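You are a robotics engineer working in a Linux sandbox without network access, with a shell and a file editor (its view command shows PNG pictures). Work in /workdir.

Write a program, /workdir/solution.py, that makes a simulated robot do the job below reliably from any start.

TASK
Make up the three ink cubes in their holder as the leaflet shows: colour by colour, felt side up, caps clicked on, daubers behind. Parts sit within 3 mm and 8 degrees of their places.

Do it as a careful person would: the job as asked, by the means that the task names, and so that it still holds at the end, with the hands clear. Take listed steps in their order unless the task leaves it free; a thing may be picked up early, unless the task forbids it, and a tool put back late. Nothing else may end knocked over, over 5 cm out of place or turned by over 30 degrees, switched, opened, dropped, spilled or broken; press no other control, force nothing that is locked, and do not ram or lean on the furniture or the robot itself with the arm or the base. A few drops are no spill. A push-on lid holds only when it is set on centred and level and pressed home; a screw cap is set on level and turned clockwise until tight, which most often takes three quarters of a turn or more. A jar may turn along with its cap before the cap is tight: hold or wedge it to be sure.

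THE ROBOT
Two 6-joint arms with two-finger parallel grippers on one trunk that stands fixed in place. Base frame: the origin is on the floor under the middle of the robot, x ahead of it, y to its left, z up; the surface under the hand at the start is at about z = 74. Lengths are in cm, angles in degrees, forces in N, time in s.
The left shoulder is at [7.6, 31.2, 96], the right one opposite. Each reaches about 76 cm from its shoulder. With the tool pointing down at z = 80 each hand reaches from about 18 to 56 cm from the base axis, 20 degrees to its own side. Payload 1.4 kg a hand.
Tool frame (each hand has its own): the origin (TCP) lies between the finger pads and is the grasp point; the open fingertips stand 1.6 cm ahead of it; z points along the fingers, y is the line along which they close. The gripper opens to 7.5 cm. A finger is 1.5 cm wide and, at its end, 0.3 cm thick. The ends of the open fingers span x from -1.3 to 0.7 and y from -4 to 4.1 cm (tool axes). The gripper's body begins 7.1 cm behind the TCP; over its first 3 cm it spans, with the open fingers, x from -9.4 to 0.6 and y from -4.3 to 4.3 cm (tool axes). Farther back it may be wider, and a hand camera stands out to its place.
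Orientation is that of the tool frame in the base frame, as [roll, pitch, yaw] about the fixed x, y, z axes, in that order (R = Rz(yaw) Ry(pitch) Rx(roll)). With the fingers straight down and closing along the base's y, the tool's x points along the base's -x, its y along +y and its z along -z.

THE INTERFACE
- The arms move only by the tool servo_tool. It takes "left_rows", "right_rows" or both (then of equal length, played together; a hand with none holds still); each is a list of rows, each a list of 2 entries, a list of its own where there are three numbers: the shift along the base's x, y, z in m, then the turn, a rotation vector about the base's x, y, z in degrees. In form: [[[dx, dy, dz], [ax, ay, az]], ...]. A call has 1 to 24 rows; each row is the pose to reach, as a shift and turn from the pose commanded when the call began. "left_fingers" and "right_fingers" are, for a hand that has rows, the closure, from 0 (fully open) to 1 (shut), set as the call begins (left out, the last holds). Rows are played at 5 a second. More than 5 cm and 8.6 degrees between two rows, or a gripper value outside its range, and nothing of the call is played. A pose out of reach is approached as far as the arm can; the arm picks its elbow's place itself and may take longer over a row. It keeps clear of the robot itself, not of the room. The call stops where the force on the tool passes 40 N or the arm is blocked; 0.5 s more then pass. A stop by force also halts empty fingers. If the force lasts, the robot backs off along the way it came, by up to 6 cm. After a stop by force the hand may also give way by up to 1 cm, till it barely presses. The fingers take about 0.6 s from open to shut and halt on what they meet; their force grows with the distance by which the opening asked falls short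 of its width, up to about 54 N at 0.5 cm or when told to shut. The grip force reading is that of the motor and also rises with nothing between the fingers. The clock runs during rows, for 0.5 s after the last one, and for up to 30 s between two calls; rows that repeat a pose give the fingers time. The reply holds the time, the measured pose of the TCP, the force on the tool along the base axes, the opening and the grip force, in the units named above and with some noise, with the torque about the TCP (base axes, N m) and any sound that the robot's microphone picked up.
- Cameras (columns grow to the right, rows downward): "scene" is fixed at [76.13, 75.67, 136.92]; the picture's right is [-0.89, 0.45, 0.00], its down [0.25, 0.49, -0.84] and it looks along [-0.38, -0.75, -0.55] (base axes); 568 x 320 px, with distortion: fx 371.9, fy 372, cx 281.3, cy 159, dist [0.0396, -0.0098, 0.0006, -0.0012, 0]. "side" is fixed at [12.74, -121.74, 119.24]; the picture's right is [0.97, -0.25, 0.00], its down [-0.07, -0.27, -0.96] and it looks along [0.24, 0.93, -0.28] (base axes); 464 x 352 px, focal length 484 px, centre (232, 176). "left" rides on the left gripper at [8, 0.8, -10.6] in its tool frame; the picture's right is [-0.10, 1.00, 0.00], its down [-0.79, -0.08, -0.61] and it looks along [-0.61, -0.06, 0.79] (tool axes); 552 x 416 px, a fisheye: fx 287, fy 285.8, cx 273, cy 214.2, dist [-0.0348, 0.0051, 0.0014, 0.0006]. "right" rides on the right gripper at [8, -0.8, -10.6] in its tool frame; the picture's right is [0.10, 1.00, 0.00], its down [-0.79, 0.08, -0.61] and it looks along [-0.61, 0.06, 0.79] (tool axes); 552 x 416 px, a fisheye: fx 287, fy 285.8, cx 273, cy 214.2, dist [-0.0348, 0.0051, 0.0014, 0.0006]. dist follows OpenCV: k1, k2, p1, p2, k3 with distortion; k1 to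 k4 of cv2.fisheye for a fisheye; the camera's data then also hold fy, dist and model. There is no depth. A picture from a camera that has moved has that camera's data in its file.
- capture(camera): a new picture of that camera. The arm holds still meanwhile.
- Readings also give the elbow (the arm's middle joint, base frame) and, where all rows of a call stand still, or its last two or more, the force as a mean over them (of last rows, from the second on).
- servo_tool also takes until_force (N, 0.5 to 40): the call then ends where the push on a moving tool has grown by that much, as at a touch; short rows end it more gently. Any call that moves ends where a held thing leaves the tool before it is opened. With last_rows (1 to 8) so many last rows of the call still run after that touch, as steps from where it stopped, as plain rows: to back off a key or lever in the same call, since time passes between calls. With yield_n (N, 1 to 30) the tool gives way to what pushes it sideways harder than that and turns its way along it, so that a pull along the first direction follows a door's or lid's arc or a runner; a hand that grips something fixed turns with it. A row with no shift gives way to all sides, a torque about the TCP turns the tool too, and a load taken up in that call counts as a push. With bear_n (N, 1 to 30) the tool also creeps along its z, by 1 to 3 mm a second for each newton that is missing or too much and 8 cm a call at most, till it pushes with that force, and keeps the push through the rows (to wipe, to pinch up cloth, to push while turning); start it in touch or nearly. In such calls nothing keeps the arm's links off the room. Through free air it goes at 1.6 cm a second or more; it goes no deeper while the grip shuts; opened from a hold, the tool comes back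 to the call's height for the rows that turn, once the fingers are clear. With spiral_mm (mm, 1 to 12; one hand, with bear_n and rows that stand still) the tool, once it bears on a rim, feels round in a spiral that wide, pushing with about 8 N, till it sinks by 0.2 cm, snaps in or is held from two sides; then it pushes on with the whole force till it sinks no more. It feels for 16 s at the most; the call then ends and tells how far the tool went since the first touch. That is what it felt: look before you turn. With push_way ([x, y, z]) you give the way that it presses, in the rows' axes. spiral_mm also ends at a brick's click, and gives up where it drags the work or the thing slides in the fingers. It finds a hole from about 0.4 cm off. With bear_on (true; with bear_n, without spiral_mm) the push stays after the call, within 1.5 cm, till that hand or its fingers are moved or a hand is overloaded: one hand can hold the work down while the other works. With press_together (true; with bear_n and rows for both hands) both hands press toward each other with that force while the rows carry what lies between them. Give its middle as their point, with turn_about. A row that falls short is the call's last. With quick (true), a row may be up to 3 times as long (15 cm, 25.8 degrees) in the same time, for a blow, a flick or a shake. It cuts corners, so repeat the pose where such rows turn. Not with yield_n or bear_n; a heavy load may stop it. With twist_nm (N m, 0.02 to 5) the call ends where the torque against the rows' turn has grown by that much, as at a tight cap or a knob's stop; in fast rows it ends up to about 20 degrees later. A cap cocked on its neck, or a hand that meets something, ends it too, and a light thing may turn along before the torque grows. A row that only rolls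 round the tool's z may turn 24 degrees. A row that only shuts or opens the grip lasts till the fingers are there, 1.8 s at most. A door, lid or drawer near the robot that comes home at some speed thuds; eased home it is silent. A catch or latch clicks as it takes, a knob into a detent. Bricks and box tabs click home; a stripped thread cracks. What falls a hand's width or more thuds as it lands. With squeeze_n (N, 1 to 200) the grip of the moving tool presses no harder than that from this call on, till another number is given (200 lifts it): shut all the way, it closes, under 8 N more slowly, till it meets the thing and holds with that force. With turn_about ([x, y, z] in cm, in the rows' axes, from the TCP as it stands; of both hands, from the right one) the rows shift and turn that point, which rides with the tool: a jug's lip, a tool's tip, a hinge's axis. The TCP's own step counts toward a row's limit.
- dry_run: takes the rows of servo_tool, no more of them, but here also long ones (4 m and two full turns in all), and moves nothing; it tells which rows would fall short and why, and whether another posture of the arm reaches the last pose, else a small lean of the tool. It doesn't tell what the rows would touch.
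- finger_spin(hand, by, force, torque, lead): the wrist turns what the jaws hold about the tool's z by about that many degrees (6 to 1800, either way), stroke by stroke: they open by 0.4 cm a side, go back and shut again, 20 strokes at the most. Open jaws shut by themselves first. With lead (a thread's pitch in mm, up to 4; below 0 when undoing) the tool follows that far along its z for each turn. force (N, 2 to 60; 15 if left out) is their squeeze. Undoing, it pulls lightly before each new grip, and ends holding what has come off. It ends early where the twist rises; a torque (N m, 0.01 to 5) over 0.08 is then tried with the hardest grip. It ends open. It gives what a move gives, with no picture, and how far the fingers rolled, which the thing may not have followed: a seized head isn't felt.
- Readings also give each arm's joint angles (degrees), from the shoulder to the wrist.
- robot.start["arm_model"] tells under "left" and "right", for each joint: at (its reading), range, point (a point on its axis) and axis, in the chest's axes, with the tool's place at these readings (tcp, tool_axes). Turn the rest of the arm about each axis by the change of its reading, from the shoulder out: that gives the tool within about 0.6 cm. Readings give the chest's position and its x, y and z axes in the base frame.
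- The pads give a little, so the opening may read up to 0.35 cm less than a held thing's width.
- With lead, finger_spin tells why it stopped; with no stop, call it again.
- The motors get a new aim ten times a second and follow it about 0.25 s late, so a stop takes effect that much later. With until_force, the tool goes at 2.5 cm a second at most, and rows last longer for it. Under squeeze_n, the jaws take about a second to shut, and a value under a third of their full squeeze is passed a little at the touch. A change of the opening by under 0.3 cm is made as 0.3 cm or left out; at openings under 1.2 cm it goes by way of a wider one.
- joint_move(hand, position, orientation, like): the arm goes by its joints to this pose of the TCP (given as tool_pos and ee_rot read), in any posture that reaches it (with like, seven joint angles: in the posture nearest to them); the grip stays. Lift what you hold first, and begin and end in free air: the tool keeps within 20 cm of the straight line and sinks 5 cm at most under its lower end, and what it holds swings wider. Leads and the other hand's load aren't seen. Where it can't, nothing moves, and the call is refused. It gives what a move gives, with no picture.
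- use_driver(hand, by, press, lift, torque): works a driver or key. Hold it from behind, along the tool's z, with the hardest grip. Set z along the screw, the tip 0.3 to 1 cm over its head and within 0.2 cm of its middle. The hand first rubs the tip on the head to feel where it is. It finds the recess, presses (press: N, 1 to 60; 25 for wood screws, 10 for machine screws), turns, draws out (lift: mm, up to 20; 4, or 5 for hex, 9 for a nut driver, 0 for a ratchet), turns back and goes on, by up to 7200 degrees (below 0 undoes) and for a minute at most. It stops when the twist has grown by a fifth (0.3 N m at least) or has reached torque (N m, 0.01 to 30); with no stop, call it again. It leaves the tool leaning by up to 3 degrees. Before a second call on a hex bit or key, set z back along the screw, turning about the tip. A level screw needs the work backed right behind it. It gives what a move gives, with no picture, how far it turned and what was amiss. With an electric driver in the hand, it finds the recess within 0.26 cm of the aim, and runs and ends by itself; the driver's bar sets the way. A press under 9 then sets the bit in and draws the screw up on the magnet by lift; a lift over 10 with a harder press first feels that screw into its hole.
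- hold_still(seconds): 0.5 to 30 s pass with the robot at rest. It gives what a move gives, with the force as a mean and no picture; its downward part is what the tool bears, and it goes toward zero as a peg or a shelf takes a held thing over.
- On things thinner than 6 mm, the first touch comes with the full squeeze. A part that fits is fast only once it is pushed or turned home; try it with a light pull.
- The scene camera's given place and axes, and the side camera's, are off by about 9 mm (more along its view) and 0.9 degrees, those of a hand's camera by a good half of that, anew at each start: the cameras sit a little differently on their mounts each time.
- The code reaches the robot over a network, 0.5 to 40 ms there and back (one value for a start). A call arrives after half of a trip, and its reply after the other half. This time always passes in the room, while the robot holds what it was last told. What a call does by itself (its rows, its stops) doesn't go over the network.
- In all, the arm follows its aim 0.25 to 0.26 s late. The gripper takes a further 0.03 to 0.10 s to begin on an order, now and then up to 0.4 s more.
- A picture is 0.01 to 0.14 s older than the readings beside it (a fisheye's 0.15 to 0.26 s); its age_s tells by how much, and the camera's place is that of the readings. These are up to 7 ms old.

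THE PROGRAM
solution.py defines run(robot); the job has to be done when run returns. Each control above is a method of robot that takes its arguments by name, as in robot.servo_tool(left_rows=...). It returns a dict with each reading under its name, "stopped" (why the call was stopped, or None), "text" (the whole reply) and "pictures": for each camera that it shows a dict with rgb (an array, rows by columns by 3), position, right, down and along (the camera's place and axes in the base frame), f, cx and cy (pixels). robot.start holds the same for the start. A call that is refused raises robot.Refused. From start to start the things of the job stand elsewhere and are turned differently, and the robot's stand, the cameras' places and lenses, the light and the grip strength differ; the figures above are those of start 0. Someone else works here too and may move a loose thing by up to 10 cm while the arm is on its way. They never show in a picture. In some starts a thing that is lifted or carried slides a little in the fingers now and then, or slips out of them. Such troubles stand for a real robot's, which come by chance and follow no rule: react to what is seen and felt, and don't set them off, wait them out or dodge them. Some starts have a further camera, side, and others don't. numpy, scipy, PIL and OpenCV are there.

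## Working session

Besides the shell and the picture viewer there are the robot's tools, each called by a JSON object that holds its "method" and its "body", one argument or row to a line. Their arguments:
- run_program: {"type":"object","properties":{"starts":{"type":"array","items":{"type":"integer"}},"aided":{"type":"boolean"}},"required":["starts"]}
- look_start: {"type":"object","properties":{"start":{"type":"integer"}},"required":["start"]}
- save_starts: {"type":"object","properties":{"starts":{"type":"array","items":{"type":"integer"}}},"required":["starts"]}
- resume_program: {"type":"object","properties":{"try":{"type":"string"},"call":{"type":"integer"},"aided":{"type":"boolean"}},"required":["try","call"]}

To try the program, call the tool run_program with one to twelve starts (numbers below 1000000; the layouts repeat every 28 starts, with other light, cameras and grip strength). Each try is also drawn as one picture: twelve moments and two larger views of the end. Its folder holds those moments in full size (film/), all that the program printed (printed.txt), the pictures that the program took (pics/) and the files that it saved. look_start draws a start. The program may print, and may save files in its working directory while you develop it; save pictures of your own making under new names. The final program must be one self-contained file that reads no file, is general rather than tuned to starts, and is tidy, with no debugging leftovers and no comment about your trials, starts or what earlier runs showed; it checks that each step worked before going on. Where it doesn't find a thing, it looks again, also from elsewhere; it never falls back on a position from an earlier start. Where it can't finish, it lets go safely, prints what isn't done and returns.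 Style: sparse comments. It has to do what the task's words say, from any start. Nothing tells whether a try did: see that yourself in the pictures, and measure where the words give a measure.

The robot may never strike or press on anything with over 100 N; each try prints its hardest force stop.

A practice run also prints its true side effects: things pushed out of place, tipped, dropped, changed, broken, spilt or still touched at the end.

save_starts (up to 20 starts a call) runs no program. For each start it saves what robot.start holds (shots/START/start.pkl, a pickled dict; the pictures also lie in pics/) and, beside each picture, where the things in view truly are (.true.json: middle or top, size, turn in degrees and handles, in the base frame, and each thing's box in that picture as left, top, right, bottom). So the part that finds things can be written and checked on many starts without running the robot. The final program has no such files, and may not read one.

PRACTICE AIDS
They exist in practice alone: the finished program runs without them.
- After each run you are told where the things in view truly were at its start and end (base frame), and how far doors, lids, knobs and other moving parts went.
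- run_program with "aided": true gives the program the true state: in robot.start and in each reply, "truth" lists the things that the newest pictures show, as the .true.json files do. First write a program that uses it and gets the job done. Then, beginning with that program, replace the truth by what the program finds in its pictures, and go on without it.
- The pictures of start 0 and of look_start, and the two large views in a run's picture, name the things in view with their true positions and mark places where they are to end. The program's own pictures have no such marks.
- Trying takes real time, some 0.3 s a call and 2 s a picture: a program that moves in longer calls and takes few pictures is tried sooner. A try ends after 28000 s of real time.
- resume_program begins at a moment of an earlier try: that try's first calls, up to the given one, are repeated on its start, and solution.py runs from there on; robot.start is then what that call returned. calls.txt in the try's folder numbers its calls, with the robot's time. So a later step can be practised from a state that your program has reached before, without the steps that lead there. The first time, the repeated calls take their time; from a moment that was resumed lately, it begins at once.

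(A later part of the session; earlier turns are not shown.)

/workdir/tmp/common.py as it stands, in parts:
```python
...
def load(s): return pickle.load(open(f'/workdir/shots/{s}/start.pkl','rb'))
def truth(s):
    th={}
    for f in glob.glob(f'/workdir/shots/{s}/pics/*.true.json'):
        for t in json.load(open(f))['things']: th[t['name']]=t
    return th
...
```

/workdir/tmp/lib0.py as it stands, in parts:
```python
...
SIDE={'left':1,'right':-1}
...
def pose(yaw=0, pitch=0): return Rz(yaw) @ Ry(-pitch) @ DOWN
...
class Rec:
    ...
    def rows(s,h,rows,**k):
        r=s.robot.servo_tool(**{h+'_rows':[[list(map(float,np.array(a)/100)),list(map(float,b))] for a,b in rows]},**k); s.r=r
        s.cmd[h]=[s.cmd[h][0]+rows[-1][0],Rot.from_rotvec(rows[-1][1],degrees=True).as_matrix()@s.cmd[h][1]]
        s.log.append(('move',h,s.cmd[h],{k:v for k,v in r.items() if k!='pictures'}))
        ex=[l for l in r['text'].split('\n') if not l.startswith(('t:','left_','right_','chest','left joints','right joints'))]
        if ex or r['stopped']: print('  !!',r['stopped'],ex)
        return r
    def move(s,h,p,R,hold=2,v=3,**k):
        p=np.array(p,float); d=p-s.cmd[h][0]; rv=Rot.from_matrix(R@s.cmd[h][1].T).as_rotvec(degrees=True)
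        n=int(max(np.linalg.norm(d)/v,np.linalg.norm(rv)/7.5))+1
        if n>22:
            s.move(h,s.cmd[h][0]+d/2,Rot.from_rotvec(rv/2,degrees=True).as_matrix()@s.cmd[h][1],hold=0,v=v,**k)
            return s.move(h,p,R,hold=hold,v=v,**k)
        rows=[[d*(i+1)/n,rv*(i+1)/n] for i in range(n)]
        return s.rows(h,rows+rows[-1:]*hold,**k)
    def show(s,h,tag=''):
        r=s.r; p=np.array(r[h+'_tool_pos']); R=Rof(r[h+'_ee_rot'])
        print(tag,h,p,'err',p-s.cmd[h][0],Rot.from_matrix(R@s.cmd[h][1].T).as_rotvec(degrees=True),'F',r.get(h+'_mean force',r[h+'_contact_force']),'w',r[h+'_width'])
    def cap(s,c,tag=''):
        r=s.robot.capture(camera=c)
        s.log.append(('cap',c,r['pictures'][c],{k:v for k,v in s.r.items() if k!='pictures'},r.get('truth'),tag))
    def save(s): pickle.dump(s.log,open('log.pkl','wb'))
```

```bash
cd /workdir/tmp; cat > exp3.py <<'E'
def run(robot):
    a=Rec(robot)
    def go(h,x,y,z,yaw,pit,**k):
        a.move(h,[x,y,z],pose(yaw,pit),**k)
    go('left',34,30,92,0,0); go('right',34,-30,92,0,0)
    for h in SIDE:
        for c in (0,.3,.6,1,0): go(h,34,30*SIDE[h],92,0,0,hold=4,**{h+'_fingers':c}); a.cap(h,'fingers')
    go('right',30,-4,88,80,45); go('left',38,9,86,0,0); a.cap('right','side')
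    go('left',36,9,86,-60,0); a.cap('right','side')
    go('left',36,9,86,-60,0,left_fingers=.6,hold=4); a.cap('right','side')
    go('left',36,12,86,0,0); go('left',36,12,86,60,0); a.cap('right','side')
    go('right',34,-30,92,0,0)
    go('left',36,12,86,0,0)
    h='left'
    for (x,y,yaw,pit) in ((36,-3,0,25),(40,38,0,0)):
        go(h,x,y,84,yaw,pit,left_fingers=.9); go(h,x,y,78,yaw,pit)
        for z in (77,76.5,76,75.5,75,74.5,74,73,72,74,76,78):
            go(h,x,y,z,yaw,pit,hold=3); a.show(h,'z%.1f'%z)
            if z in (76.5,75,72): a.cap(h,'touch')
        go(h,x,y,86,yaw,pit)
    go(h,36,-3,86,0,25); go(h,36,-3,76.2,0,25)
    for f in (5,15,25):
        r=a.rows(h,[[np.zeros(3),np.zeros(3)]]*10,bear_n=f,push_way=[0,0,-1]); a.show(h,'bear%d'%f); print(r['t'])
    r=a.rows(h,[[np.zeros(3),np.zeros(3)]]*3); a.show(h,'still')
    r=a.rows(h,[[np.array([0,0,3.]),np.zeros(3)]]*3); a.show(h,'up')
    a.save()
E
cat lib0.py exp3.py > ../solution.py
```

```text
(no output)
```

{"method": "run_program", "body": {
  "starts": [0]
}}

```text
start 0: the program ran to its end; ended at 104 s after 77 calls; force stops 0; side effects: none; picture: runs/007_start0/film.png
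truly, at the start (base frame, cm): orange cube base middle [42.3, -41.5, 75.0], turned 44.0 degrees; orange felt insert middle [57.5, -22.2, 74.7], turned 8.0 degrees; orange ink dauber middle [49.3, 17.0, 76.4], turned -2.0 degrees; purple cube base middle [35.8, 19.8, 75.0], turned -6.0 degrees; purple felt insert middle [45.5, 26.5, 74.7], turned 116.0 degrees; purple ink dauber middle [54.3, -27.4, 76.4], turned -81.0 degrees; teal cube base middle [53.1, 30.2, 75.0], turned 111.0 degrees; teal felt insert middle [39.7, 6.7, 74.7], turned -32.0 degrees; teal ink dauber middle [58.4, -9.1, 76.4], turned 4.0 degrees; orange cube cap middle [42.1, 14.6, 74.8], turned -79.0 degrees; purple cube cap middle [33.5, -18.5, 74.8], turned -119.0 degrees; teal cube cap middle [57.3, 17.1, 74.8], turned -111.0 degrees
truly, at the end (base frame, cm): orange cube base middle [42.3, -41.5, 75.0], turned 44.0 degrees; orange felt insert middle [57.5, -22.2, 74.7], turned 8.0 degrees; orange ink dauber middle [49.3, 17.0, 76.4], turned -2.0 degrees; purple cube base middle [35.8, 19.8, 75.0], turned -6.0 degrees; purple felt insert middle [45.5, 26.5, 74.7], turned 116.0 degrees; purple ink dauber middle [54.3, -27.4, 76.4], turned -81.0 degrees; teal cube base middle [53.1, 30.2, 75.0], turned 111.0 degrees; teal felt insert middle [39.7, 6.7, 74.7], turned -32.0 degrees; teal ink dauber middle [58.4, -9.1, 76.4], turned 4.0 degrees; orange cube cap middle [42.1, 14.6, 74.8], turned -79.0 degrees; purple cube cap middle [33.5, -18.5, 74.8], turned -119.0 degrees; teal cube cap middle [57.3, 17.1, 74.8], turned -111.0 degrees; ink cube leaflet middle [78.3, 0.5, 87.3], turned -87.0 degrees
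0.08] F [-1.66, 1.47, 5.22] w 0.66
z74.5 left [36.05 -3.13 76.01] err [ 0.05 -0.13  1.51] [-0.09 -0.3  -0.14] F [-2.97, 2.7, 8.04] w 0.66
z74.0 left [36.04 -3.14 75.98] err [ 0.04 -0.14  1.98] [-0.09 -0.3  -0.14] F [-3.38, 2.82, 10.36] w 0.66
z73.0 left [36.07 -3.08 75.93] err [ 0.07 -0.08  2.93] [ 0.18 -0.5  -0.51] F [-4.61, 3.64, 14.7] w 0.66
z72.0 left [36.09 -3.07 75.86] err [ 0.09 -0.07  3.86] [ 0.36 -0.5  -0.73] F [-6.37, 4.82, 19.27] w 0.63
z74.0 left [36.11 -3.1  75.99] err [ 0.11 -0.1   1.99] [ 0.45 -0.7  -0.69] F [-2.25, 1.81, 10.96] w 0.66
z76.0 left [36.11 -3.05 76.15] err [ 0.11 -0.05  0.15] [ 0.36 -0.7  -0.43] F [0.36, -0.82, 0.71] w 0.69
z78.0 left [35.85 -2.72 77.45] err [-0.15  0.28 -0.55] [ 0.91 -0.1  -0.18] F [0.09, -0.35, -0.49] w 0.69
z77.0 left [40.04 38.09 77.24] err [0.04 0.09 0.24] [ 0.  -0.2  0.2] F [-0.13, 0.21, 0.1] w 0.69
z76.5 left [40.   38.08 76.72] err [0.   0.08 0.22] [ 0.  -0.3  0.1] F [-0.07, 0.22, 0.74] w 0.69
z76.0 left [39.99 38.03 76.18] err [-0.01  0.03  0.18] [ 0.  -0.2  0.1] F [-0.07, -0.15, 0.3] w 0.69
z75.5 left [40.   38.01 75.75] err [0.   0.01 0.25] [ 0.  -0.3  0.1] F [0.11, 0.06, 0.72] w 0.69
z75.0 left [39.97 38.03 75.54] err [-0.03  0.03  0.54] [ 0.  -0.2  0.1] F [-0.92, -0.06, 3.82] w 0.69
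z74.5 left [39.97 38.08 75.5 ] err [-0.03  0.08  1.  ] [ 0.  -0.2  0.1] F [-1.18, -0.18, 5.17] w 0.69
z74.0 left [39.96 38.09 75.46] err [-0.04  0.09  1.46] [ 0.  -0.2  0.2] F [-1.75, -0.43, 8.52] w 0.69
z73.0 left [39.99 38.08 75.39] err [-0.01  0.08  2.39] [0.  0.  0.1] F [-2.44, -0.76, 13.2] w 0.69
z72.0 left [39.96 38.11 75.31] err [-0.04  0.11  3.31] [0.  0.  0.2] F [-3.17, -0.95, 17.78] w 0.66
z74.0 left [40.   38.05 75.45] err [0.   0.05 1.45] [0.  0.  0.1] F [-0.14, -0.19, 7.03] w 0.69
z76.0 left [39.78 37.93 75.68] err [-0.22 -0.07 -0.32] [-0.1  0.6  0.1] F [0.6, 0.16, -0.94] w 0.69
z78.0 left [39.93 37.93 77.81] err [-0.07 -0.07 -0.19] [-0.   0.2  0.1] F [-0.26, -0.27, -0.3] w 0.69
bear5 left [35.99 -3.14 76.07] err [-0.01 -0.14 -0.13] [-0.36 -0.3   0.03] F [-1.07, 0.7, 4.72] w 0.66
96.7
bear15 left [36.04 -3.09 75.95] err [ 0.04 -0.09 -0.25] [ 0.27 -0.6  -0.37] F [-4.05, 3.35, 12.43] w 0.66
99.2
bear25 left [36.03 -3.1  75.8 ] err [ 0.03 -0.1  -0.4 ] [ 0.8  -0.81 -0.81] F [-7.51, 5.92, 22.21] w 0.63
101.8
still left [36.03 -3.1  75.8 ] err [ 0.03 -0.1  -0.4 ] [ 0.89 -0.81 -0.87] F [-7.89, 6.48, 24.25] w 0.63
up left [36.07 -3.09 76.01] err [ 0.07 -0.09 -3.19] [ 0.89 -0.81 -0.87] F [-2.58, 1.27, 10.16] w 0.66
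```

```bash
cd /workdir/tmp; head -8 ../runs/007_start0/printed.txt | cut -c1-150; python3 - <<'E'
from common import *
L=pickle.load(open('../runs/007_start0/log.pkl','rb')); C=[l for l in L if l[0]=='cap']
im=[c[2]['rgb'][::-1,::-1] for c in C if c[5]=='side']
g=lambda i:(255*(i/255.)**.7).astype(np.uint8)
a=np.vstack([np.hstack(im[:2]),np.hstack(im[2:])]); cv2.imwrite('a.png',cv2.resize(g(a),None,fx=1.3,fy=1.3,interpolation=2)[:,:,::-1])
im=[cv2.resize(g(c[2]['rgb'][::-1,::-1][130:260,170:400]),None,fx=3.5,fy=3.5,interpolation=2) for c in C if c[5]=='fingers']
cv2.imwrite('b.png',np.vstack([np.hstack([im[0],im[2]]),np.hstack([im[5],im[8]])])[:,:,::-1])
E
```

```text
z77.0 left [36.1  -3.14 77.23] err [ 0.1  -0.14  0.23] [-0.18 -0.1  -0.08] F [-0.22, 0.51, 0.6] w 0.69
z76.5 left [36.1  -3.1  76.77] err [ 0.1  -0.1   0.27] [-0.18 -0.2  -0.08] F [-0.15, 0.19, 0.49] w 0.69
z76.0 left [36.04 -3.13 76.27] err [ 0.04 -0.13  0.27] [-0.18 -0.2  -0.08] F [0.35, -0.35, 0.43] w 0.69
z75.5 left [36.01 -3.13 76.09] err [ 0.01 -0.13  0.59] [-0.27 -0.2  -0.13] F [-1.16, 1.26, 3.87] w 0.66
z75.0 left [36.01 -3.13 76.06] err [ 0.01 -0.13  1.06] [-0.18 -0.3  -0.08] F [-1.66, 1.47, 5.22] w 0.66
z74.5 left [36.05 -3.13 76.01] err [ 0.05 -0.13  1.51] [-0.09 -0.3  -0.14] F [-2.97, 2.7, 8.04] w 0.66
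z74.0 left [36.04 -3.14 75.98] err [ 0.04 -0.14  1.98] [-0.09 -0.3  -0.14] F [-3.38, 2.82, 10.36] w 0.66
z73.0 left [36.07 -3.08 75.93] err [ 0.07 -0.08  2.93] [ 0.18 -0.5  -0.51] F [-4.61, 3.64, 14.7] w 0.66
```

View /workdir/tmp/a.png

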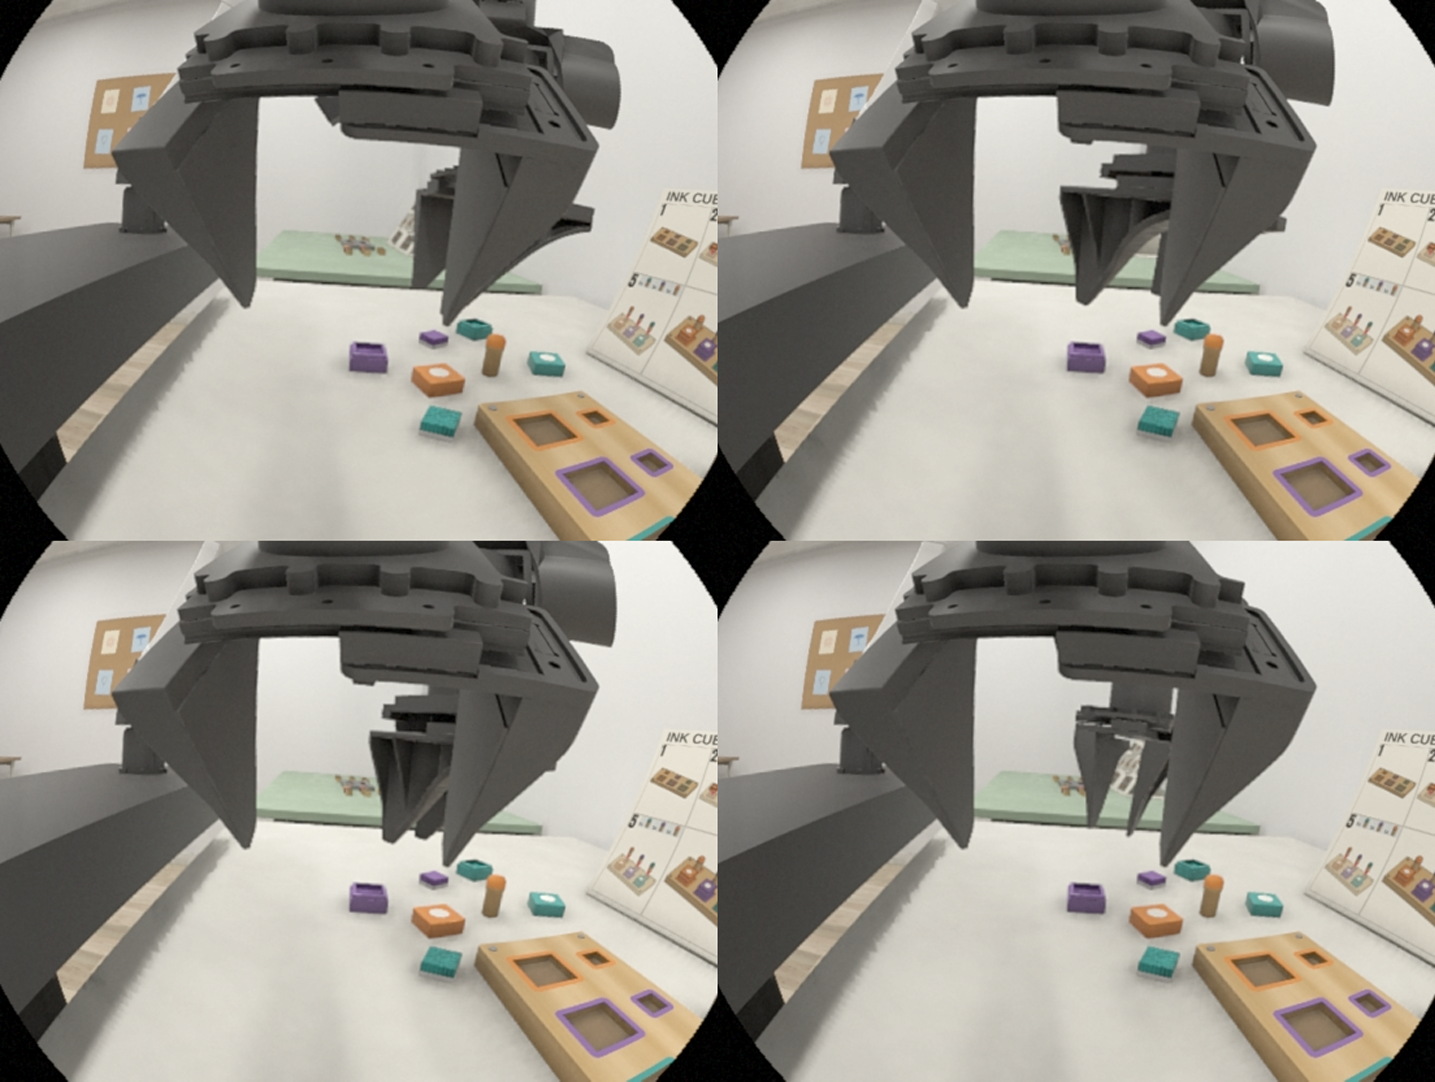

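View /workdir/tmp/b.png

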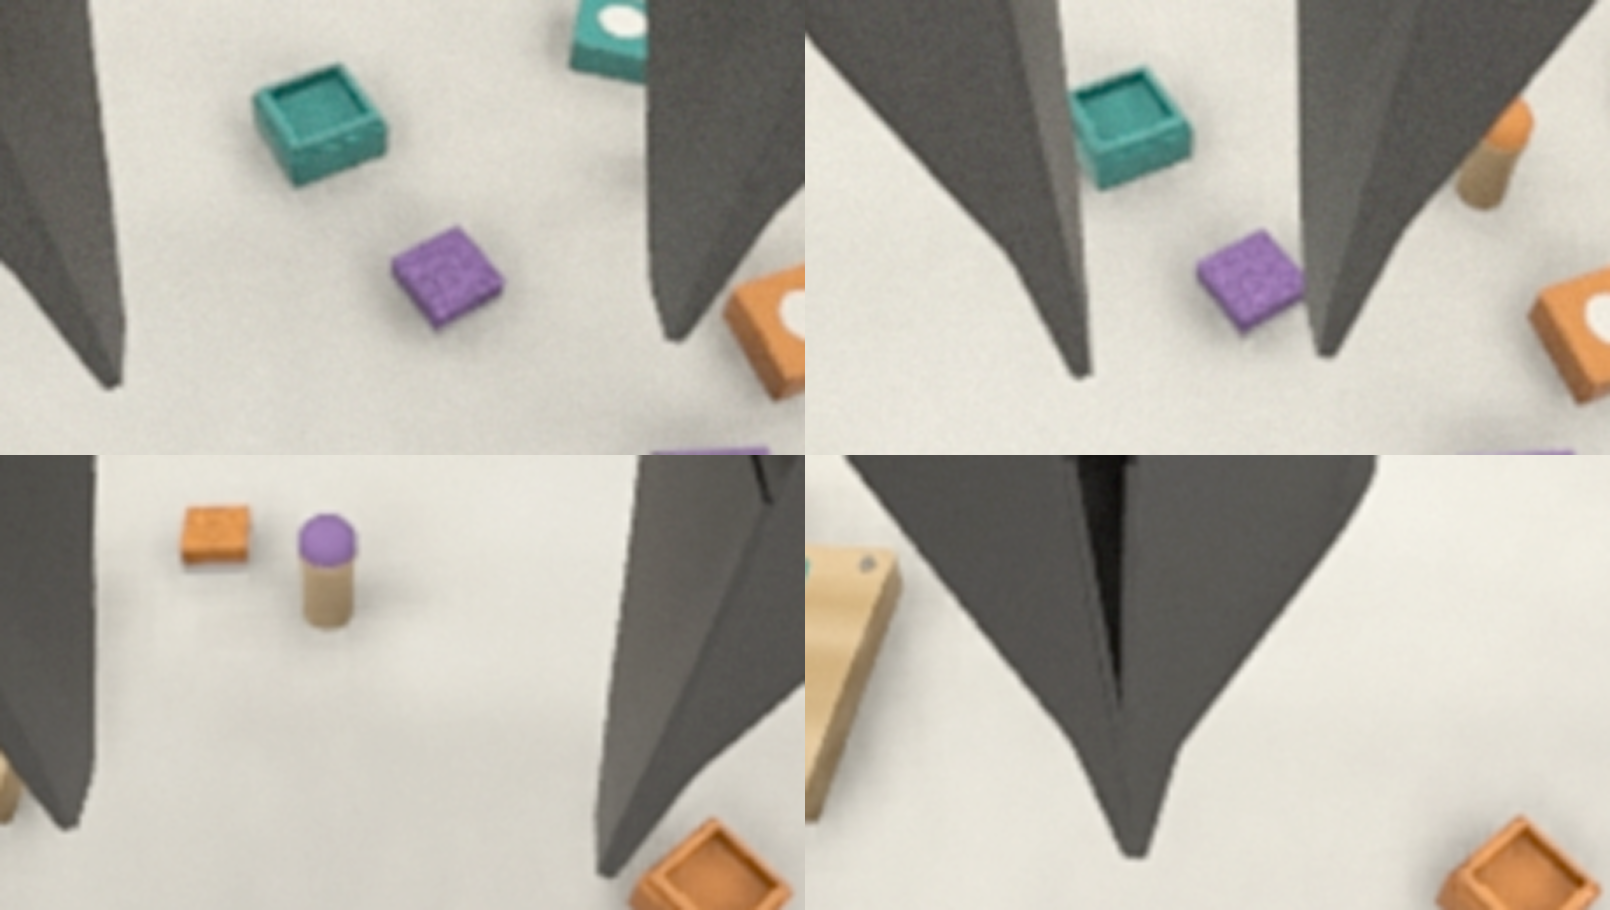

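```bash
mkdir -p /workdir/src; cd /workdir/src; cat > a_geom.py <<'E'
"""Make up three ink cubes in their holder: bases, felts, caps, then daubers.

Lengths are in cm, angles in degrees, poses are 4 x 4 matrices in the base frame.
"""
import cv2
import numpy as np
from scipy import ndimage
from scipy.optimize import least_squares
from scipy.spatial.transform import Rotation

TABLE = 74.0
COLOURS = ('teal', 'purple', 'orange')
KINDS = ('base', 'felt', 'cap', 'dauber')
SIDE = {'left': 1, 'right': -1}
UP = np.array([0.0, 0.0, 1.0])


# ---------------------------------------------------------------- poses

def pose(position=(0, 0, 0), turn=(0, 0, 0)):
    T = np.eye(4)
    T[:3, :3] = cv2.Rodrigues(np.radians(np.asarray(turn, float)))[0]
    T[:3, 3] = position
    return T


def inv(T):
    return np.linalg.inv(T)


def apply(T, points):
    return np.asarray(points, float) @ T[:3, :3].T + T[:3, 3]


def turn_of(T):
    return Rotation.from_matrix(T[:3, :3]).as_rotvec(degrees=True)


def twist(T):
    return np.r_[T[:3, 3], turn_of(T)]


def shifted(T, shift):
    return pose(shift) @ T


def upright(x, y, z, yaw):
    return pose((x, y, z), (0, 0, yaw))


def yaw_of(T):
    return np.degrees(np.arctan2(T[1, 0] - T[0, 1], T[0, 0] + T[1, 1]))


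def tilt_of(T):
    return np.degrees(np.arccos(np.clip(T[2, 2], -1, 1)))


def wrap(angle, period=360):
    return (angle + period / 2) % period - period / 2


def unit(v):
    return v / (np.linalg.norm(v, axis=-1, keepdims=True) + 1e-12)


def hand_pose(position, yaw, pitch):
    """Tool pose with a level closing line; pitch leans the fingers away from the camera's side."""
    return upright(*position, yaw) @ pose(turn=(0, 180 - pitch, 0))

E
cat > b_shapes.py <<'E'

# ---------------------------------------------------------------- shapes

AXES = np.array([[1.0, 0, 0], [0, 1, 0], [-1, 0, 0], [0, -1, 0]])


def square_edges(half, z, margin=0.3, step=0.22):
    """Rows of point, direction and outward normal along a level square."""
    along = np.linspace(margin - half, half - margin, int(2 * (half - margin) / step) + 1)
    return np.array([np.r_[n * half + np.cross(UP, n) * t + UP * z, np.cross(UP, n), n]
                     for n in AXES for t in along])


def corner_edges(half, low, high):
    return np.array([np.r_[(n + np.cross(UP, n)) * half + UP * z, UP, n]
                     for n in AXES for z in np.arange(low + 0.25, high - 0.2, 0.22)])


def circle_edges(radius, z, count=28):
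    a = np.arange(count) * 2 * np.pi / count
    n = np.c_[np.cos(a), np.sin(a), 0 * a]
    return np.c_[n * radius + UP * z, np.cross(UP, n), n]


def corners(*levels):
    return np.array([(sx * h, sy * h, z) for h, z in levels for sx in (-1, 1) for sy in (-1, 1)])


def lathe(*levels):
    return np.vstack([circle_edges(r, z, 40)[:, :3] for r, z in levels])


def block(half, low, high):
    return np.array([[-half, -half, low], [half, half, high]])


class Shape:
    """A part with its origin in the middle of its underside."""

    def __init__(self, width, height, coloured, solids, edges=None, shaft=None):
        self.width, self.height = width, height
        self.coloured, self.solids, self.edges, self.shaft = coloured, solids, edges, shaft


def make_shapes(d):
    return {
        'base': Shape(4.0, 2.1, corners((d[0], d[1]), (d[2], d[3]), (d[4], d[5])), [block(2.0, 0, 1.6), block(1.8, 1.6, 2.1)],
                      np.vstack([square_edges(d[0], d[1]), square_edges(d[2], d[3]), square_edges(d[4], d[5]),
                                 square_edges(d[6], d[5]), corner_edges(d[7], 0, 1.6)])),
        'felt': Shape(2.8, 1.5, corners((d[8], d[9]), (d[10], d[11])), [block(1.4, 0, 1.5)],
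                      np.vstack([square_edges(d[8], d[9]), square_edges(d[10], d[11]), corner_edges(d[12], 0.6, 1.5)])),
        'cap': Shape(4.0, 1.6, corners((d[13], d[14]), (d[15], d[16])), [block(2.0, 0, 1.6)],
                     np.vstack([square_edges(d[13], d[14]), square_edges(d[15], d[16]), corner_edges(d[17], 0, 1.6),
                                circle_edges(d[18], d[19])])),
        'dauber': Shape(2.2, 4.8, lathe(*[(d[20] * np.cos(a), d[21] + d[22] * np.sin(a)) for a in np.linspace(0, 1.5, 11)]),
                        [block(1.0, 0, 4.6)], shaft=lathe((d[23], d[24]), (d[23], 3.4))),
    }


DIMS = np.array([2, 0, 2, 1.6, 1.8, 2.1, 1.45, 2, 1.4, .6, 1.4, 1.5, 1.4, 2, 0, 2, 1.6, 2, 1, 1.6, 1.1, 3.7, 1.05, 1.0, 0])
SHAPES = make_shapes(DIMS)

HOLDER_TOP = TABLE + 2.0
COLUMN = {'orange': 7.5, 'purple': 0.0, 'teal': -7.5}
DAUBER_ROW = 5.8
POCKETS = ((0.0, 2.05), (DAUBER_ROW, 1.05))
FRAME = 0.5
PLATE = np.array([[-4.0, -12.4, -2.0], [8.3, 12.4, 0.0]])


def frame_edges():
    """Edges of the holder's painted frames, with their colours; normals point off the paint."""
    edges, colours = [], []
    for colour, y in COLUMN.items():
        for x, half in POCKETS:
            for rim in (square_edges(half, 0, step=0.35) * np.r_[np.ones(6), -np.ones(3)],
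                        square_edges(half + FRAME, 0, margin=0.65, step=0.35)):
                edges.append(rim + np.r_[x, y, np.zeros(7)])
                colours += [COLOURS.index(colour)] * len(rim)
    return np.vstack(edges), np.array(colours)


FRAME_EDGES, FRAME_COLOURS = frame_edges()


def blocked(points, eye, box, grow):
    """Which of the points a box hides from the eye."""
    way = eye - points + 1e-9
    a, b = (box[0] - grow - points) / way, (box[1] + grow - points) / way
    enter, leave = np.minimum(a, b).max(1), np.maximum(a, b).min(1)
    return (leave > np.maximum(enter, 0)) & (enter < 1)

E
cat > c_view.py <<'E'

# ---------------------------------------------------------------- pictures

WOOD, WHITE, GRIPPER, NONE = 3, 4, 5, 6


class View:
    """A hand camera's picture, balanced on the table's white and sorted by colour."""

    def __init__(self, picture, camera):
        self.camera = camera
        self.focal = np.array([picture['f'], picture['fy']])
        self.centre = np.array([picture['cx'], picture['cy']])
        self.dist = np.asarray(picture['dist'], float)
        rgb = picture['rgb'].astype(np.float32)
        self.size = np.array(rgb.shape[1::-1])
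        x, y = np.meshgrid(np.arange(20, self.size[0] - 20, 5), np.arange(5, self.size[1], 5))
        spots = self.on_level(np.stack([x, y], -1), TABLE)
        tones = rgb[y, x][(abs(spots[..., 0] - 50) < 30) & (abs(spots[..., 1]) < 55)]
        tones = tones if len(tones) > 200 else rgb[y, x].reshape(-1, 3)
        tones = tones[tones.min(1) > 0.62 * tones.max(1)]
        rgb /= np.median(tones[tones.sum(1) >= np.percentile(tones.sum(1), 60)], 0)
        self.light = rgb ** 2.2
        hue, sat, value = cv2.split(cv2.cvtColor(cv2.GaussianBlur(rgb, (0, 0), 0.6), cv2.COLOR_RGB2HSV))
        chroma = sat * value
        label = np.full(hue.shape, NONE, np.uint8)
        label[(sat < 0.2) & (value > 0.5)] = WHITE
        label[(hue >= 28.5) & (hue < 48) & (sat > 0.22) & (chroma > 0.08)] = WOOD
        label[(hue > 158) & (hue < 200) & (sat > 0.3) & (chroma > 0.07)] = 0
        label[(hue > 245) & (hue < 305) & (sat > 0.24) & (chroma > 0.07)] = 1
        label[(hue > 10) & (hue < 28.5) & (sat > 0.45) & (chroma > 0.15)] = 2
        dark = (label == NONE) & (value < 0.5) & (chroma < 0.1)
        dark = cv2.morphologyEx(dark.astype(np.uint8), cv2.MORPH_OPEN, np.ones((3, 3)))
        _, blobs, stats, _ = cv2.connectedComponentsWithStats(dark)
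        large = stats[:, cv2.CC_STAT_AREA] > 1500
        large[0] = False
        label[large[blobs]] = GRIPPER
        self.label = label
        self.masked = cv2.dilate((label == GRIPPER).astype(np.uint8), np.ones((5, 5)))
        self.masked[[0, 1, 2, -3, -2, -1]] = self.masked[:, [0, 1, 2, -3, -2, -1]] = 1

    def project(self, points):
        """Pixels of points given in the camera's frame."""
        r = np.hypot(points[..., 0], points[..., 1]) + 1e-12
        angle = np.arctan2(r, points[..., 2])
        bent = angle * np.polyval(np.r_[self.dist[::-1], 1], angle ** 2)
        return points[..., :2] * (bent / r)[..., None] * self.focal + self.centre

    def pixels(self, points):
        return self.project(apply(inv(self.camera), points))

    def rays(self, pixels):
        flat = (np.asarray(pixels, float) - self.centre) / self.focal
        bent = np.linalg.norm(flat, axis=-1) + 1e-12
        angle = bent
        for _ in range(5):
            angle = bent / np.polyval(np.r_[self.dist[::-1], 1], angle ** 2)
        return np.concatenate([flat * (np.sin(angle) / bent)[..., None], np.cos(angle)[..., None]], -1)

    def on_level(self, pixels, z):
        rays = self.rays(pixels) @ self.camera[:3, :3].T
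        return self.camera[:3, 3] + rays * ((z - self.camera[2, 3]) / np.minimum(rays[..., 2], -1e-3))[..., None]

    def at(self, image, pixels):
        index = np.clip(np.rint(pixels).astype(int), 0, self.size - 1)
        return image[index[..., 1], index[..., 0]]

    def share(self, *labels):
        return cv2.GaussianBlur(np.isin(self.label, labels).astype(np.float32), (0, 0), 0.8)

    def normals(self, points, directions):
        """Pixels and picture normals of edge points given in the camera's frame."""
        pixels = self.project(points)
        along = unit(self.project(points + 0.01 * directions) - pixels)
        return pixels, along[:, ::-1] * (1, -1)

    def profiles(self, image, pixels, normals, span):
        """The image's slope across each edge, in half-pixel steps."""
        steps = np.arange(-span - 2.5, span + 2.6, 0.5)
        lines = pixels[:, None] + steps[:, None] * normals[:, None]
        along = normals[:, None, ::-1] * (1, -1)
        values = np.mean([cv2.remap(image, (lines + k * along).astype(np.float32), None, cv2.INTER_CUBIC)
                          for k in (-1.5, -0.5, 0.5, 1.5)], 0)
        return steps[4:-4], values, 2 * ndimage.gaussian_filter1d(values, 1.3, axis=1, order=1)[:, 4:-4]

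    def find_outline(self, share, pixels, normals, span):
        """Offsets at which a colour ends along the outward normals, and their weights."""
        steps, _, slope = self.profiles(share, pixels, normals, span)
        offsets, height = peaks(steps, -slope * (1 - 0.3 * abs(steps) / span))
        found = pixels + (offsets[:, None] + 1) * normals
        return offsets, ((height > 0.12) & (self.at(self.masked, found) == 0)).astype(float)

    def find_edges(self, pixels, normals, span):
        """Offsets of the sharpest change of any colour near the pixels, and their weights."""
        steps, values, slope = self.profiles(self.light, pixels, normals, span)
        offsets, height = peaks(steps, np.linalg.norm(slope, axis=2))
        contrast = height / (np.linalg.norm(values, axis=2).mean(1) + 0.03)
        return offsets, np.clip((contrast - 0.04) / 0.2, 0, 1) * (self.at(self.masked, pixels) == 0)


def peaks(steps, curves):
    inner = curves[:, 1:-1]
    tops = np.where((inner >= curves[:, :-2]) & (inner >= curves[:, 2:]), inner, 0)
    rows, i = np.arange(len(curves)), tops.argmax(1) + 1
    a, b, c = curves[rows, i - 1], curves[rows, i], curves[rows, i + 1]
    return steps[i] + 0.5 * np.clip(0.5 * (c - a) / np.maximum(2 * b - a - c, 1e-9), -0.5, 0.5), tops.max(1)


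def outline(view, T, cloud, step=0.22):
    """Points and directions round the silhouette of a convex cloud; picture normals then face out."""
    hull = cloud[cv2.convexHull(view.project(apply(T, cloud)).astype(np.float32), returnPoints=False)[:, 0]]
    rows = []
    for a, b in zip(hull, np.roll(hull, -1, 0)):
        count = max(int(np.linalg.norm(b - a) / step), 1)
        share = (np.arange(count) + 0.5) / count
        rows += [np.r_[a + s * (b - a), unit(b - a)] for s in (share[1:-1] if count > 3 else share)]
    return np.array(rows)


def visible_edges(view, T, shape):
    if shape.shaft is not None:
        shaft, dome = outline(view, T, shape.shaft), outline(view, T, shape.coloured)
        return np.vstack([shaft[shaft[:, 2] < 2.4], dome])
    eye = inv(T)[:3, 3]
    hidden = np.any([blocked(shape.edges[:, :3], eye, box, -0.07) for box in shape.solids], 0)
    return shape.edges[~hidden]


def hidden_by(points, obstacles):
    """Which points (camera's frame) lie behind one of the (pose in that frame, shape) pairs."""
    hidden = np.zeros(len(points), bool)
    for T, shape in obstacles:
        back = inv(T)
        for box in shape.solids:
            hidden |= blocked(apply(back, points), back[:3, 3], box, 0.15)
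    return hidden


class Fit:
    """A pose in the camera's frame, how many edge points were found for it, and how many were sought."""

    def __init__(self, T, found=0, sought=1, information=None):
        self.T, self.found, self.sought, self.information = T, found, sought, information
        self.share = found / max(sought, 1)


def fit_edges(view, prior, sigma, measure, spans, start=None):
    """Move a pose (camera's frame) onto the picture's edges; sigma is the prior's spread in its own axes."""
    fit = Fit(prior if start is None else start)
    stiffness = 1 / np.asarray(sigma, float)
    for span in spans:
        points, targets, normals, weights, sought = measure(fit.T, span)
        if (weights > 0).sum() < 6:
            return Fit(fit.T)
        x = twist(inv(prior) @ fit.T)

        def misses(x):
            return ((view.project(apply(prior @ pose(x[:3], x[3:]), points)) - targets) * normals).sum(1)

        slopes = np.array([misses(x + 1e-3 * e) - misses(x) for e in np.eye(6)]).T * 1e3
        for softness in (span / 2, span / 3, span / 5, span / 5):
            r = misses(x)
            w = weights / (1 + (r / softness) ** 2) / (0.35 * span) ** 2
            information = slopes.T @ (slopes * w[:, None])
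            x = x - np.linalg.solve(information + np.diag(stiffness ** 2), slopes.T @ (w * r) + stiffness ** 2 * x)
        found = ((abs(misses(x)) < 0.45 * span) & (weights > 0)).sum()
        fit = Fit(prior @ pose(x[:3], x[3:]), found, sought, information)
    return fit


def part_measure(view, kind, colour, obstacles=()):
    shape, label = SHAPES[kind], COLOURS.index(colour)
    round_ = shape.shaft is not None
    share = view.share(label)
    whole = view.share(label, WOOD) if round_ else None

    def measure(T, span):
        coarse = span > 1.5
        edges = outline(view, T, shape.coloured) if coarse else visible_edges(view, T, shape)
        count = len(edges)
        if coarse and round_:
            shaft = outline(view, T, shape.shaft)
            edges = np.vstack([edges, shaft[shaft[:, 2] < 2.4]])
        points = apply(T, edges[:, :3])
        pixels, normals = view.normals(points, edges[:, 3:6] @ T[:3, :3].T)
        if coarse:
            offsets, weights = view.find_outline(share, pixels, normals, span)
            if len(edges) > count:
                offsets[count:], weights[count:] = view.find_outline(whole, pixels[count:], normals[count:], span)
        else:
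            offsets, weights = view.find_edges(pixels, normals, span)
        seen = ~hidden_by(points, obstacles) & (view.at(view.masked, pixels) == 0)
        return edges[:, :3], pixels + offsets[:, None] * normals, normals, weights * seen, seen.sum()

    return measure


def holder_measure(view, obstacles=()):
    shares = [view.share(label) for label in range(3)]

    def measure(T, span):
        points = apply(T, FRAME_EDGES[:, :3])
        pixels, normals = view.normals(points, FRAME_EDGES[:, 3:6] @ T[:3, :3].T)
        width = ((view.project(points + FRAME * FRAME_EDGES[:, 6:] @ T[:3, :3].T) - pixels) * normals).sum(1)
        normals = normals * np.sign(width)[:, None]
        offsets, weights = np.zeros((2, len(points)))
        for label, share in enumerate(shares):
            own = FRAME_COLOURS == label
            if span > 1.5:
                offsets[own], weights[own] = view.find_outline(share, pixels[own], normals[own], span)
            else:
                offsets[own], weights[own] = view.find_edges(pixels[own], normals[own], span)
        seen = ~hidden_by(points, obstacles) & (view.at(view.masked, pixels) == 0)
        seen &= abs(width) > (1.5 if span > 1.5 else 2.8)
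        return FRAME_EDGES[:, :3], pixels + offsets[:, None] * normals, normals, weights * seen, seen.sum()

    return measure

E
cd ../tmp; cat > dev.py <<'E'
import glob,sys,pickle,json
_src=''.join(open(f).read() for f in sorted(glob.glob('/workdir/src/[a-z]_*.py')))
exec(compile(_src,'sol','exec'))
np.set_printoptions(precision=2,suppress=True,linewidth=170)
from common import load,truth
def campose(p):
    T=np.eye(4); u,_,v=np.linalg.svd(np.array([p['right'],p['down'],p['along']]).T); T[:3,:3]=u@v; T[:3,3]=p['position']; return T
def tkey(n):
    w=n.split(); return (w[0],{'base':'base','insert':'felt','cap':'cap','dauber':'dauber'}.get(w[-1]))
def tpose(t): return upright(t['centre'][0],t['centre'][1],t['foot_top_z'][0],t['yaw'])
def showlab(v):
    return np.array([[0,160,160],[160,60,200],[255,110,0],[150,120,60],[255,255,255],[40,40,40],[128,128,128]],np.uint8)[v.label]
def disp(v): return (np.clip(v.light**(1/2.2)*.85,0,1)*255).astype(np.uint8)
def crop_fit(v,T,measure,half=60,z=3,span=1.5,centre=(0,0,1)):
    pts,tg,n,w,_=measure(T,span); px=v.project(apply(T,pts)); c=np.rint(v.project(apply(T,[centre]))[0])
    M=np.array([[-z,0,(c[0]+half)*z],[0,-z,(c[1]+half)*z]],float); im=cv2.warpAffine(disp(v),M,(2*half*z,2*half*z),flags=cv2.INTER_CUBIC)
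    for p,t,ww in zip(px,tg,w):
        cv2.circle(im,tuple(np.rint((M[:,:2]@p+M[:,2])*16).astype(int)),16,(0,255,0) if ww>0 and np.linalg.norm(p-t)<.45*span else (255,0,0) if ww>0 else (0,0,255),-1,cv2.LINE_AA,4)
    return im
def tile(ims,cols,out):
    H=max(i.shape[0] for i in ims); W=max(i.shape[1] for i in ims); ims=[cv2.copyMakeBorder(i,0,H-i.shape[0],0,W-i.shape[1],0) for i in ims]
    while len(ims)%cols: ims.append(ims[0]*0)
    cv2.imwrite(out,np.vstack([np.hstack(ims[i:i+cols]) for i in range(0,len(ims),cols)])[:,:,::-1])
E
cat > t1.py <<'E'
from dev import *
import dev
F=[]
for run,s in (('006_start28',28),('005_start0',0),('004_start0',0)):
  L=pickle.load(open(f'../runs/{run}/log.pkl','rb')); th=truth(s)
  pics=[l[1]['pictures'][l[0]] for l in L] if run[:3]=='004' else [l[2] for l in L if l[0]=='cap']
  for p in pics:
    if p.get('model')!='fisheye': continue
    v=View(p,campose(p))
    for n,t in th.items():
        c,k=tkey(n)
        if not k: continue
        T=inv(v.camera)@tpose(t); px=v.project(T[:3,3]); D=np.linalg.norm(T[:3,3])
        if D>21 or T[2,3]<0 or (px<30).any() or (px>v.size-30).any(): continue
        m=part_measure(v,k,c)
        f=fit_edges(v,T,[1,1,1,2,2,2],m,(20,14,10,6,4,2.5,1.5,1.5,1.5))
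        tot=len(visible_edges(v,f.T,SHAPES[k]))
        if f.sought>.9*tot and f.share>.6: F.append([v,k,c,f,T,D,s])
print([(k,sum(f[1]==k for f in F)) for k in KINDS])
pickle.dump([(f[0].__dict__,f[1],f[2],f[3].T,f[4],f[5],f[6]) for f in F],open('pf.pkl','wb'))
ims=[]
for k in KINDS:
    G=sorted([f for f in F if f[1]==k],key=lambda f:f[5])[:5]
    for v,k,c,f,T,D,s in G: ims.append(crop_fit(v,f.T,part_measure(v,k,c),55,3,centre=(0,0,SHAPES[k].height/2))); print(k,c,'%.1f'%D,f.found,f.sought,twist(inv(T)@f.T))
tile(ims,5,'a.png')
E
python3 t1.py
```

```text
[('base', 7), ('felt', 11), ('cap', 7), ('dauber', 5)]
base purple 13.8 148 185 [ 0.32 -0.72  0.28 -1.28 -0.26  0.4 ]
base purple 14.5 113 181 [ 0.04 -0.38  0.52  5.27  0.45  0.15]
base purple 15.6 130 199 [ 0.35 -0.34  0.42  1.11  5.18  1.9 ]
base purple 16.2 164 215 [ 0.44 -0.38  0.21  0.36 -3.17  1.08]
base teal 19.0 109 181 [-0.21 -0.23  0.77  0.41  1.74  0.83]
felt purple 11.7 51 71 [-0.29 -0.28  0.58 -0.7   0.92  0.75]
felt teal 12.9 53 70 [ 0.59 -0.66  0.69 -1.43 -1.28  0.9 ]
felt purple 13.2 56 70 [-0.25 -0.26  0.52  0.52  0.33  1.02]
felt purple 16.0 63 70 [-0.08 -0.41  0.3   1.51 -1.43  1.14]
felt purple 16.8 56 69 [-0.45 -0.14  0.32 -0.19  1.38  0.59]
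cap orange 13.4 86 124 [ 0.74 -0.05  0.5   0.9  -1.89  1.09]
cap orange 18.5 110 144 [ 0.38  0.05  0.55 -0.67 -1.18  0.7 ]
cap orange 18.5 120 143 [ 0.57  0.47  0.47  0.16 -3.13  1.18]
cap orange 18.6 86 128 [ 0.51  0.38  0.86  1.5  -2.12  1.42]
cap orange 19.2 94 142 [ 0.43  0.27  0.96  0.74 -1.71  1.44]
dauber orange 15.5 62 97 [ 0.48 -0.12  1.04 -2.84 -5.98  0.29]
dauber orange 16.8 59 94 [ 0.47 -0.01  0.96 -1.98 -3.9   0.5 ]
dauber orange 19.1 75 91 [ 0.51  0.32  0.8  -0.03 -0.84  0.2 ]
dauber orange 19.8 68 95 [-0.12 -0.65  0.69 -0.37 -5.14 -0.21]
dauber orange 19.9 69 95 [-0.06 -0.08  0.82 -1.76 -1.78  0.3 ]
```

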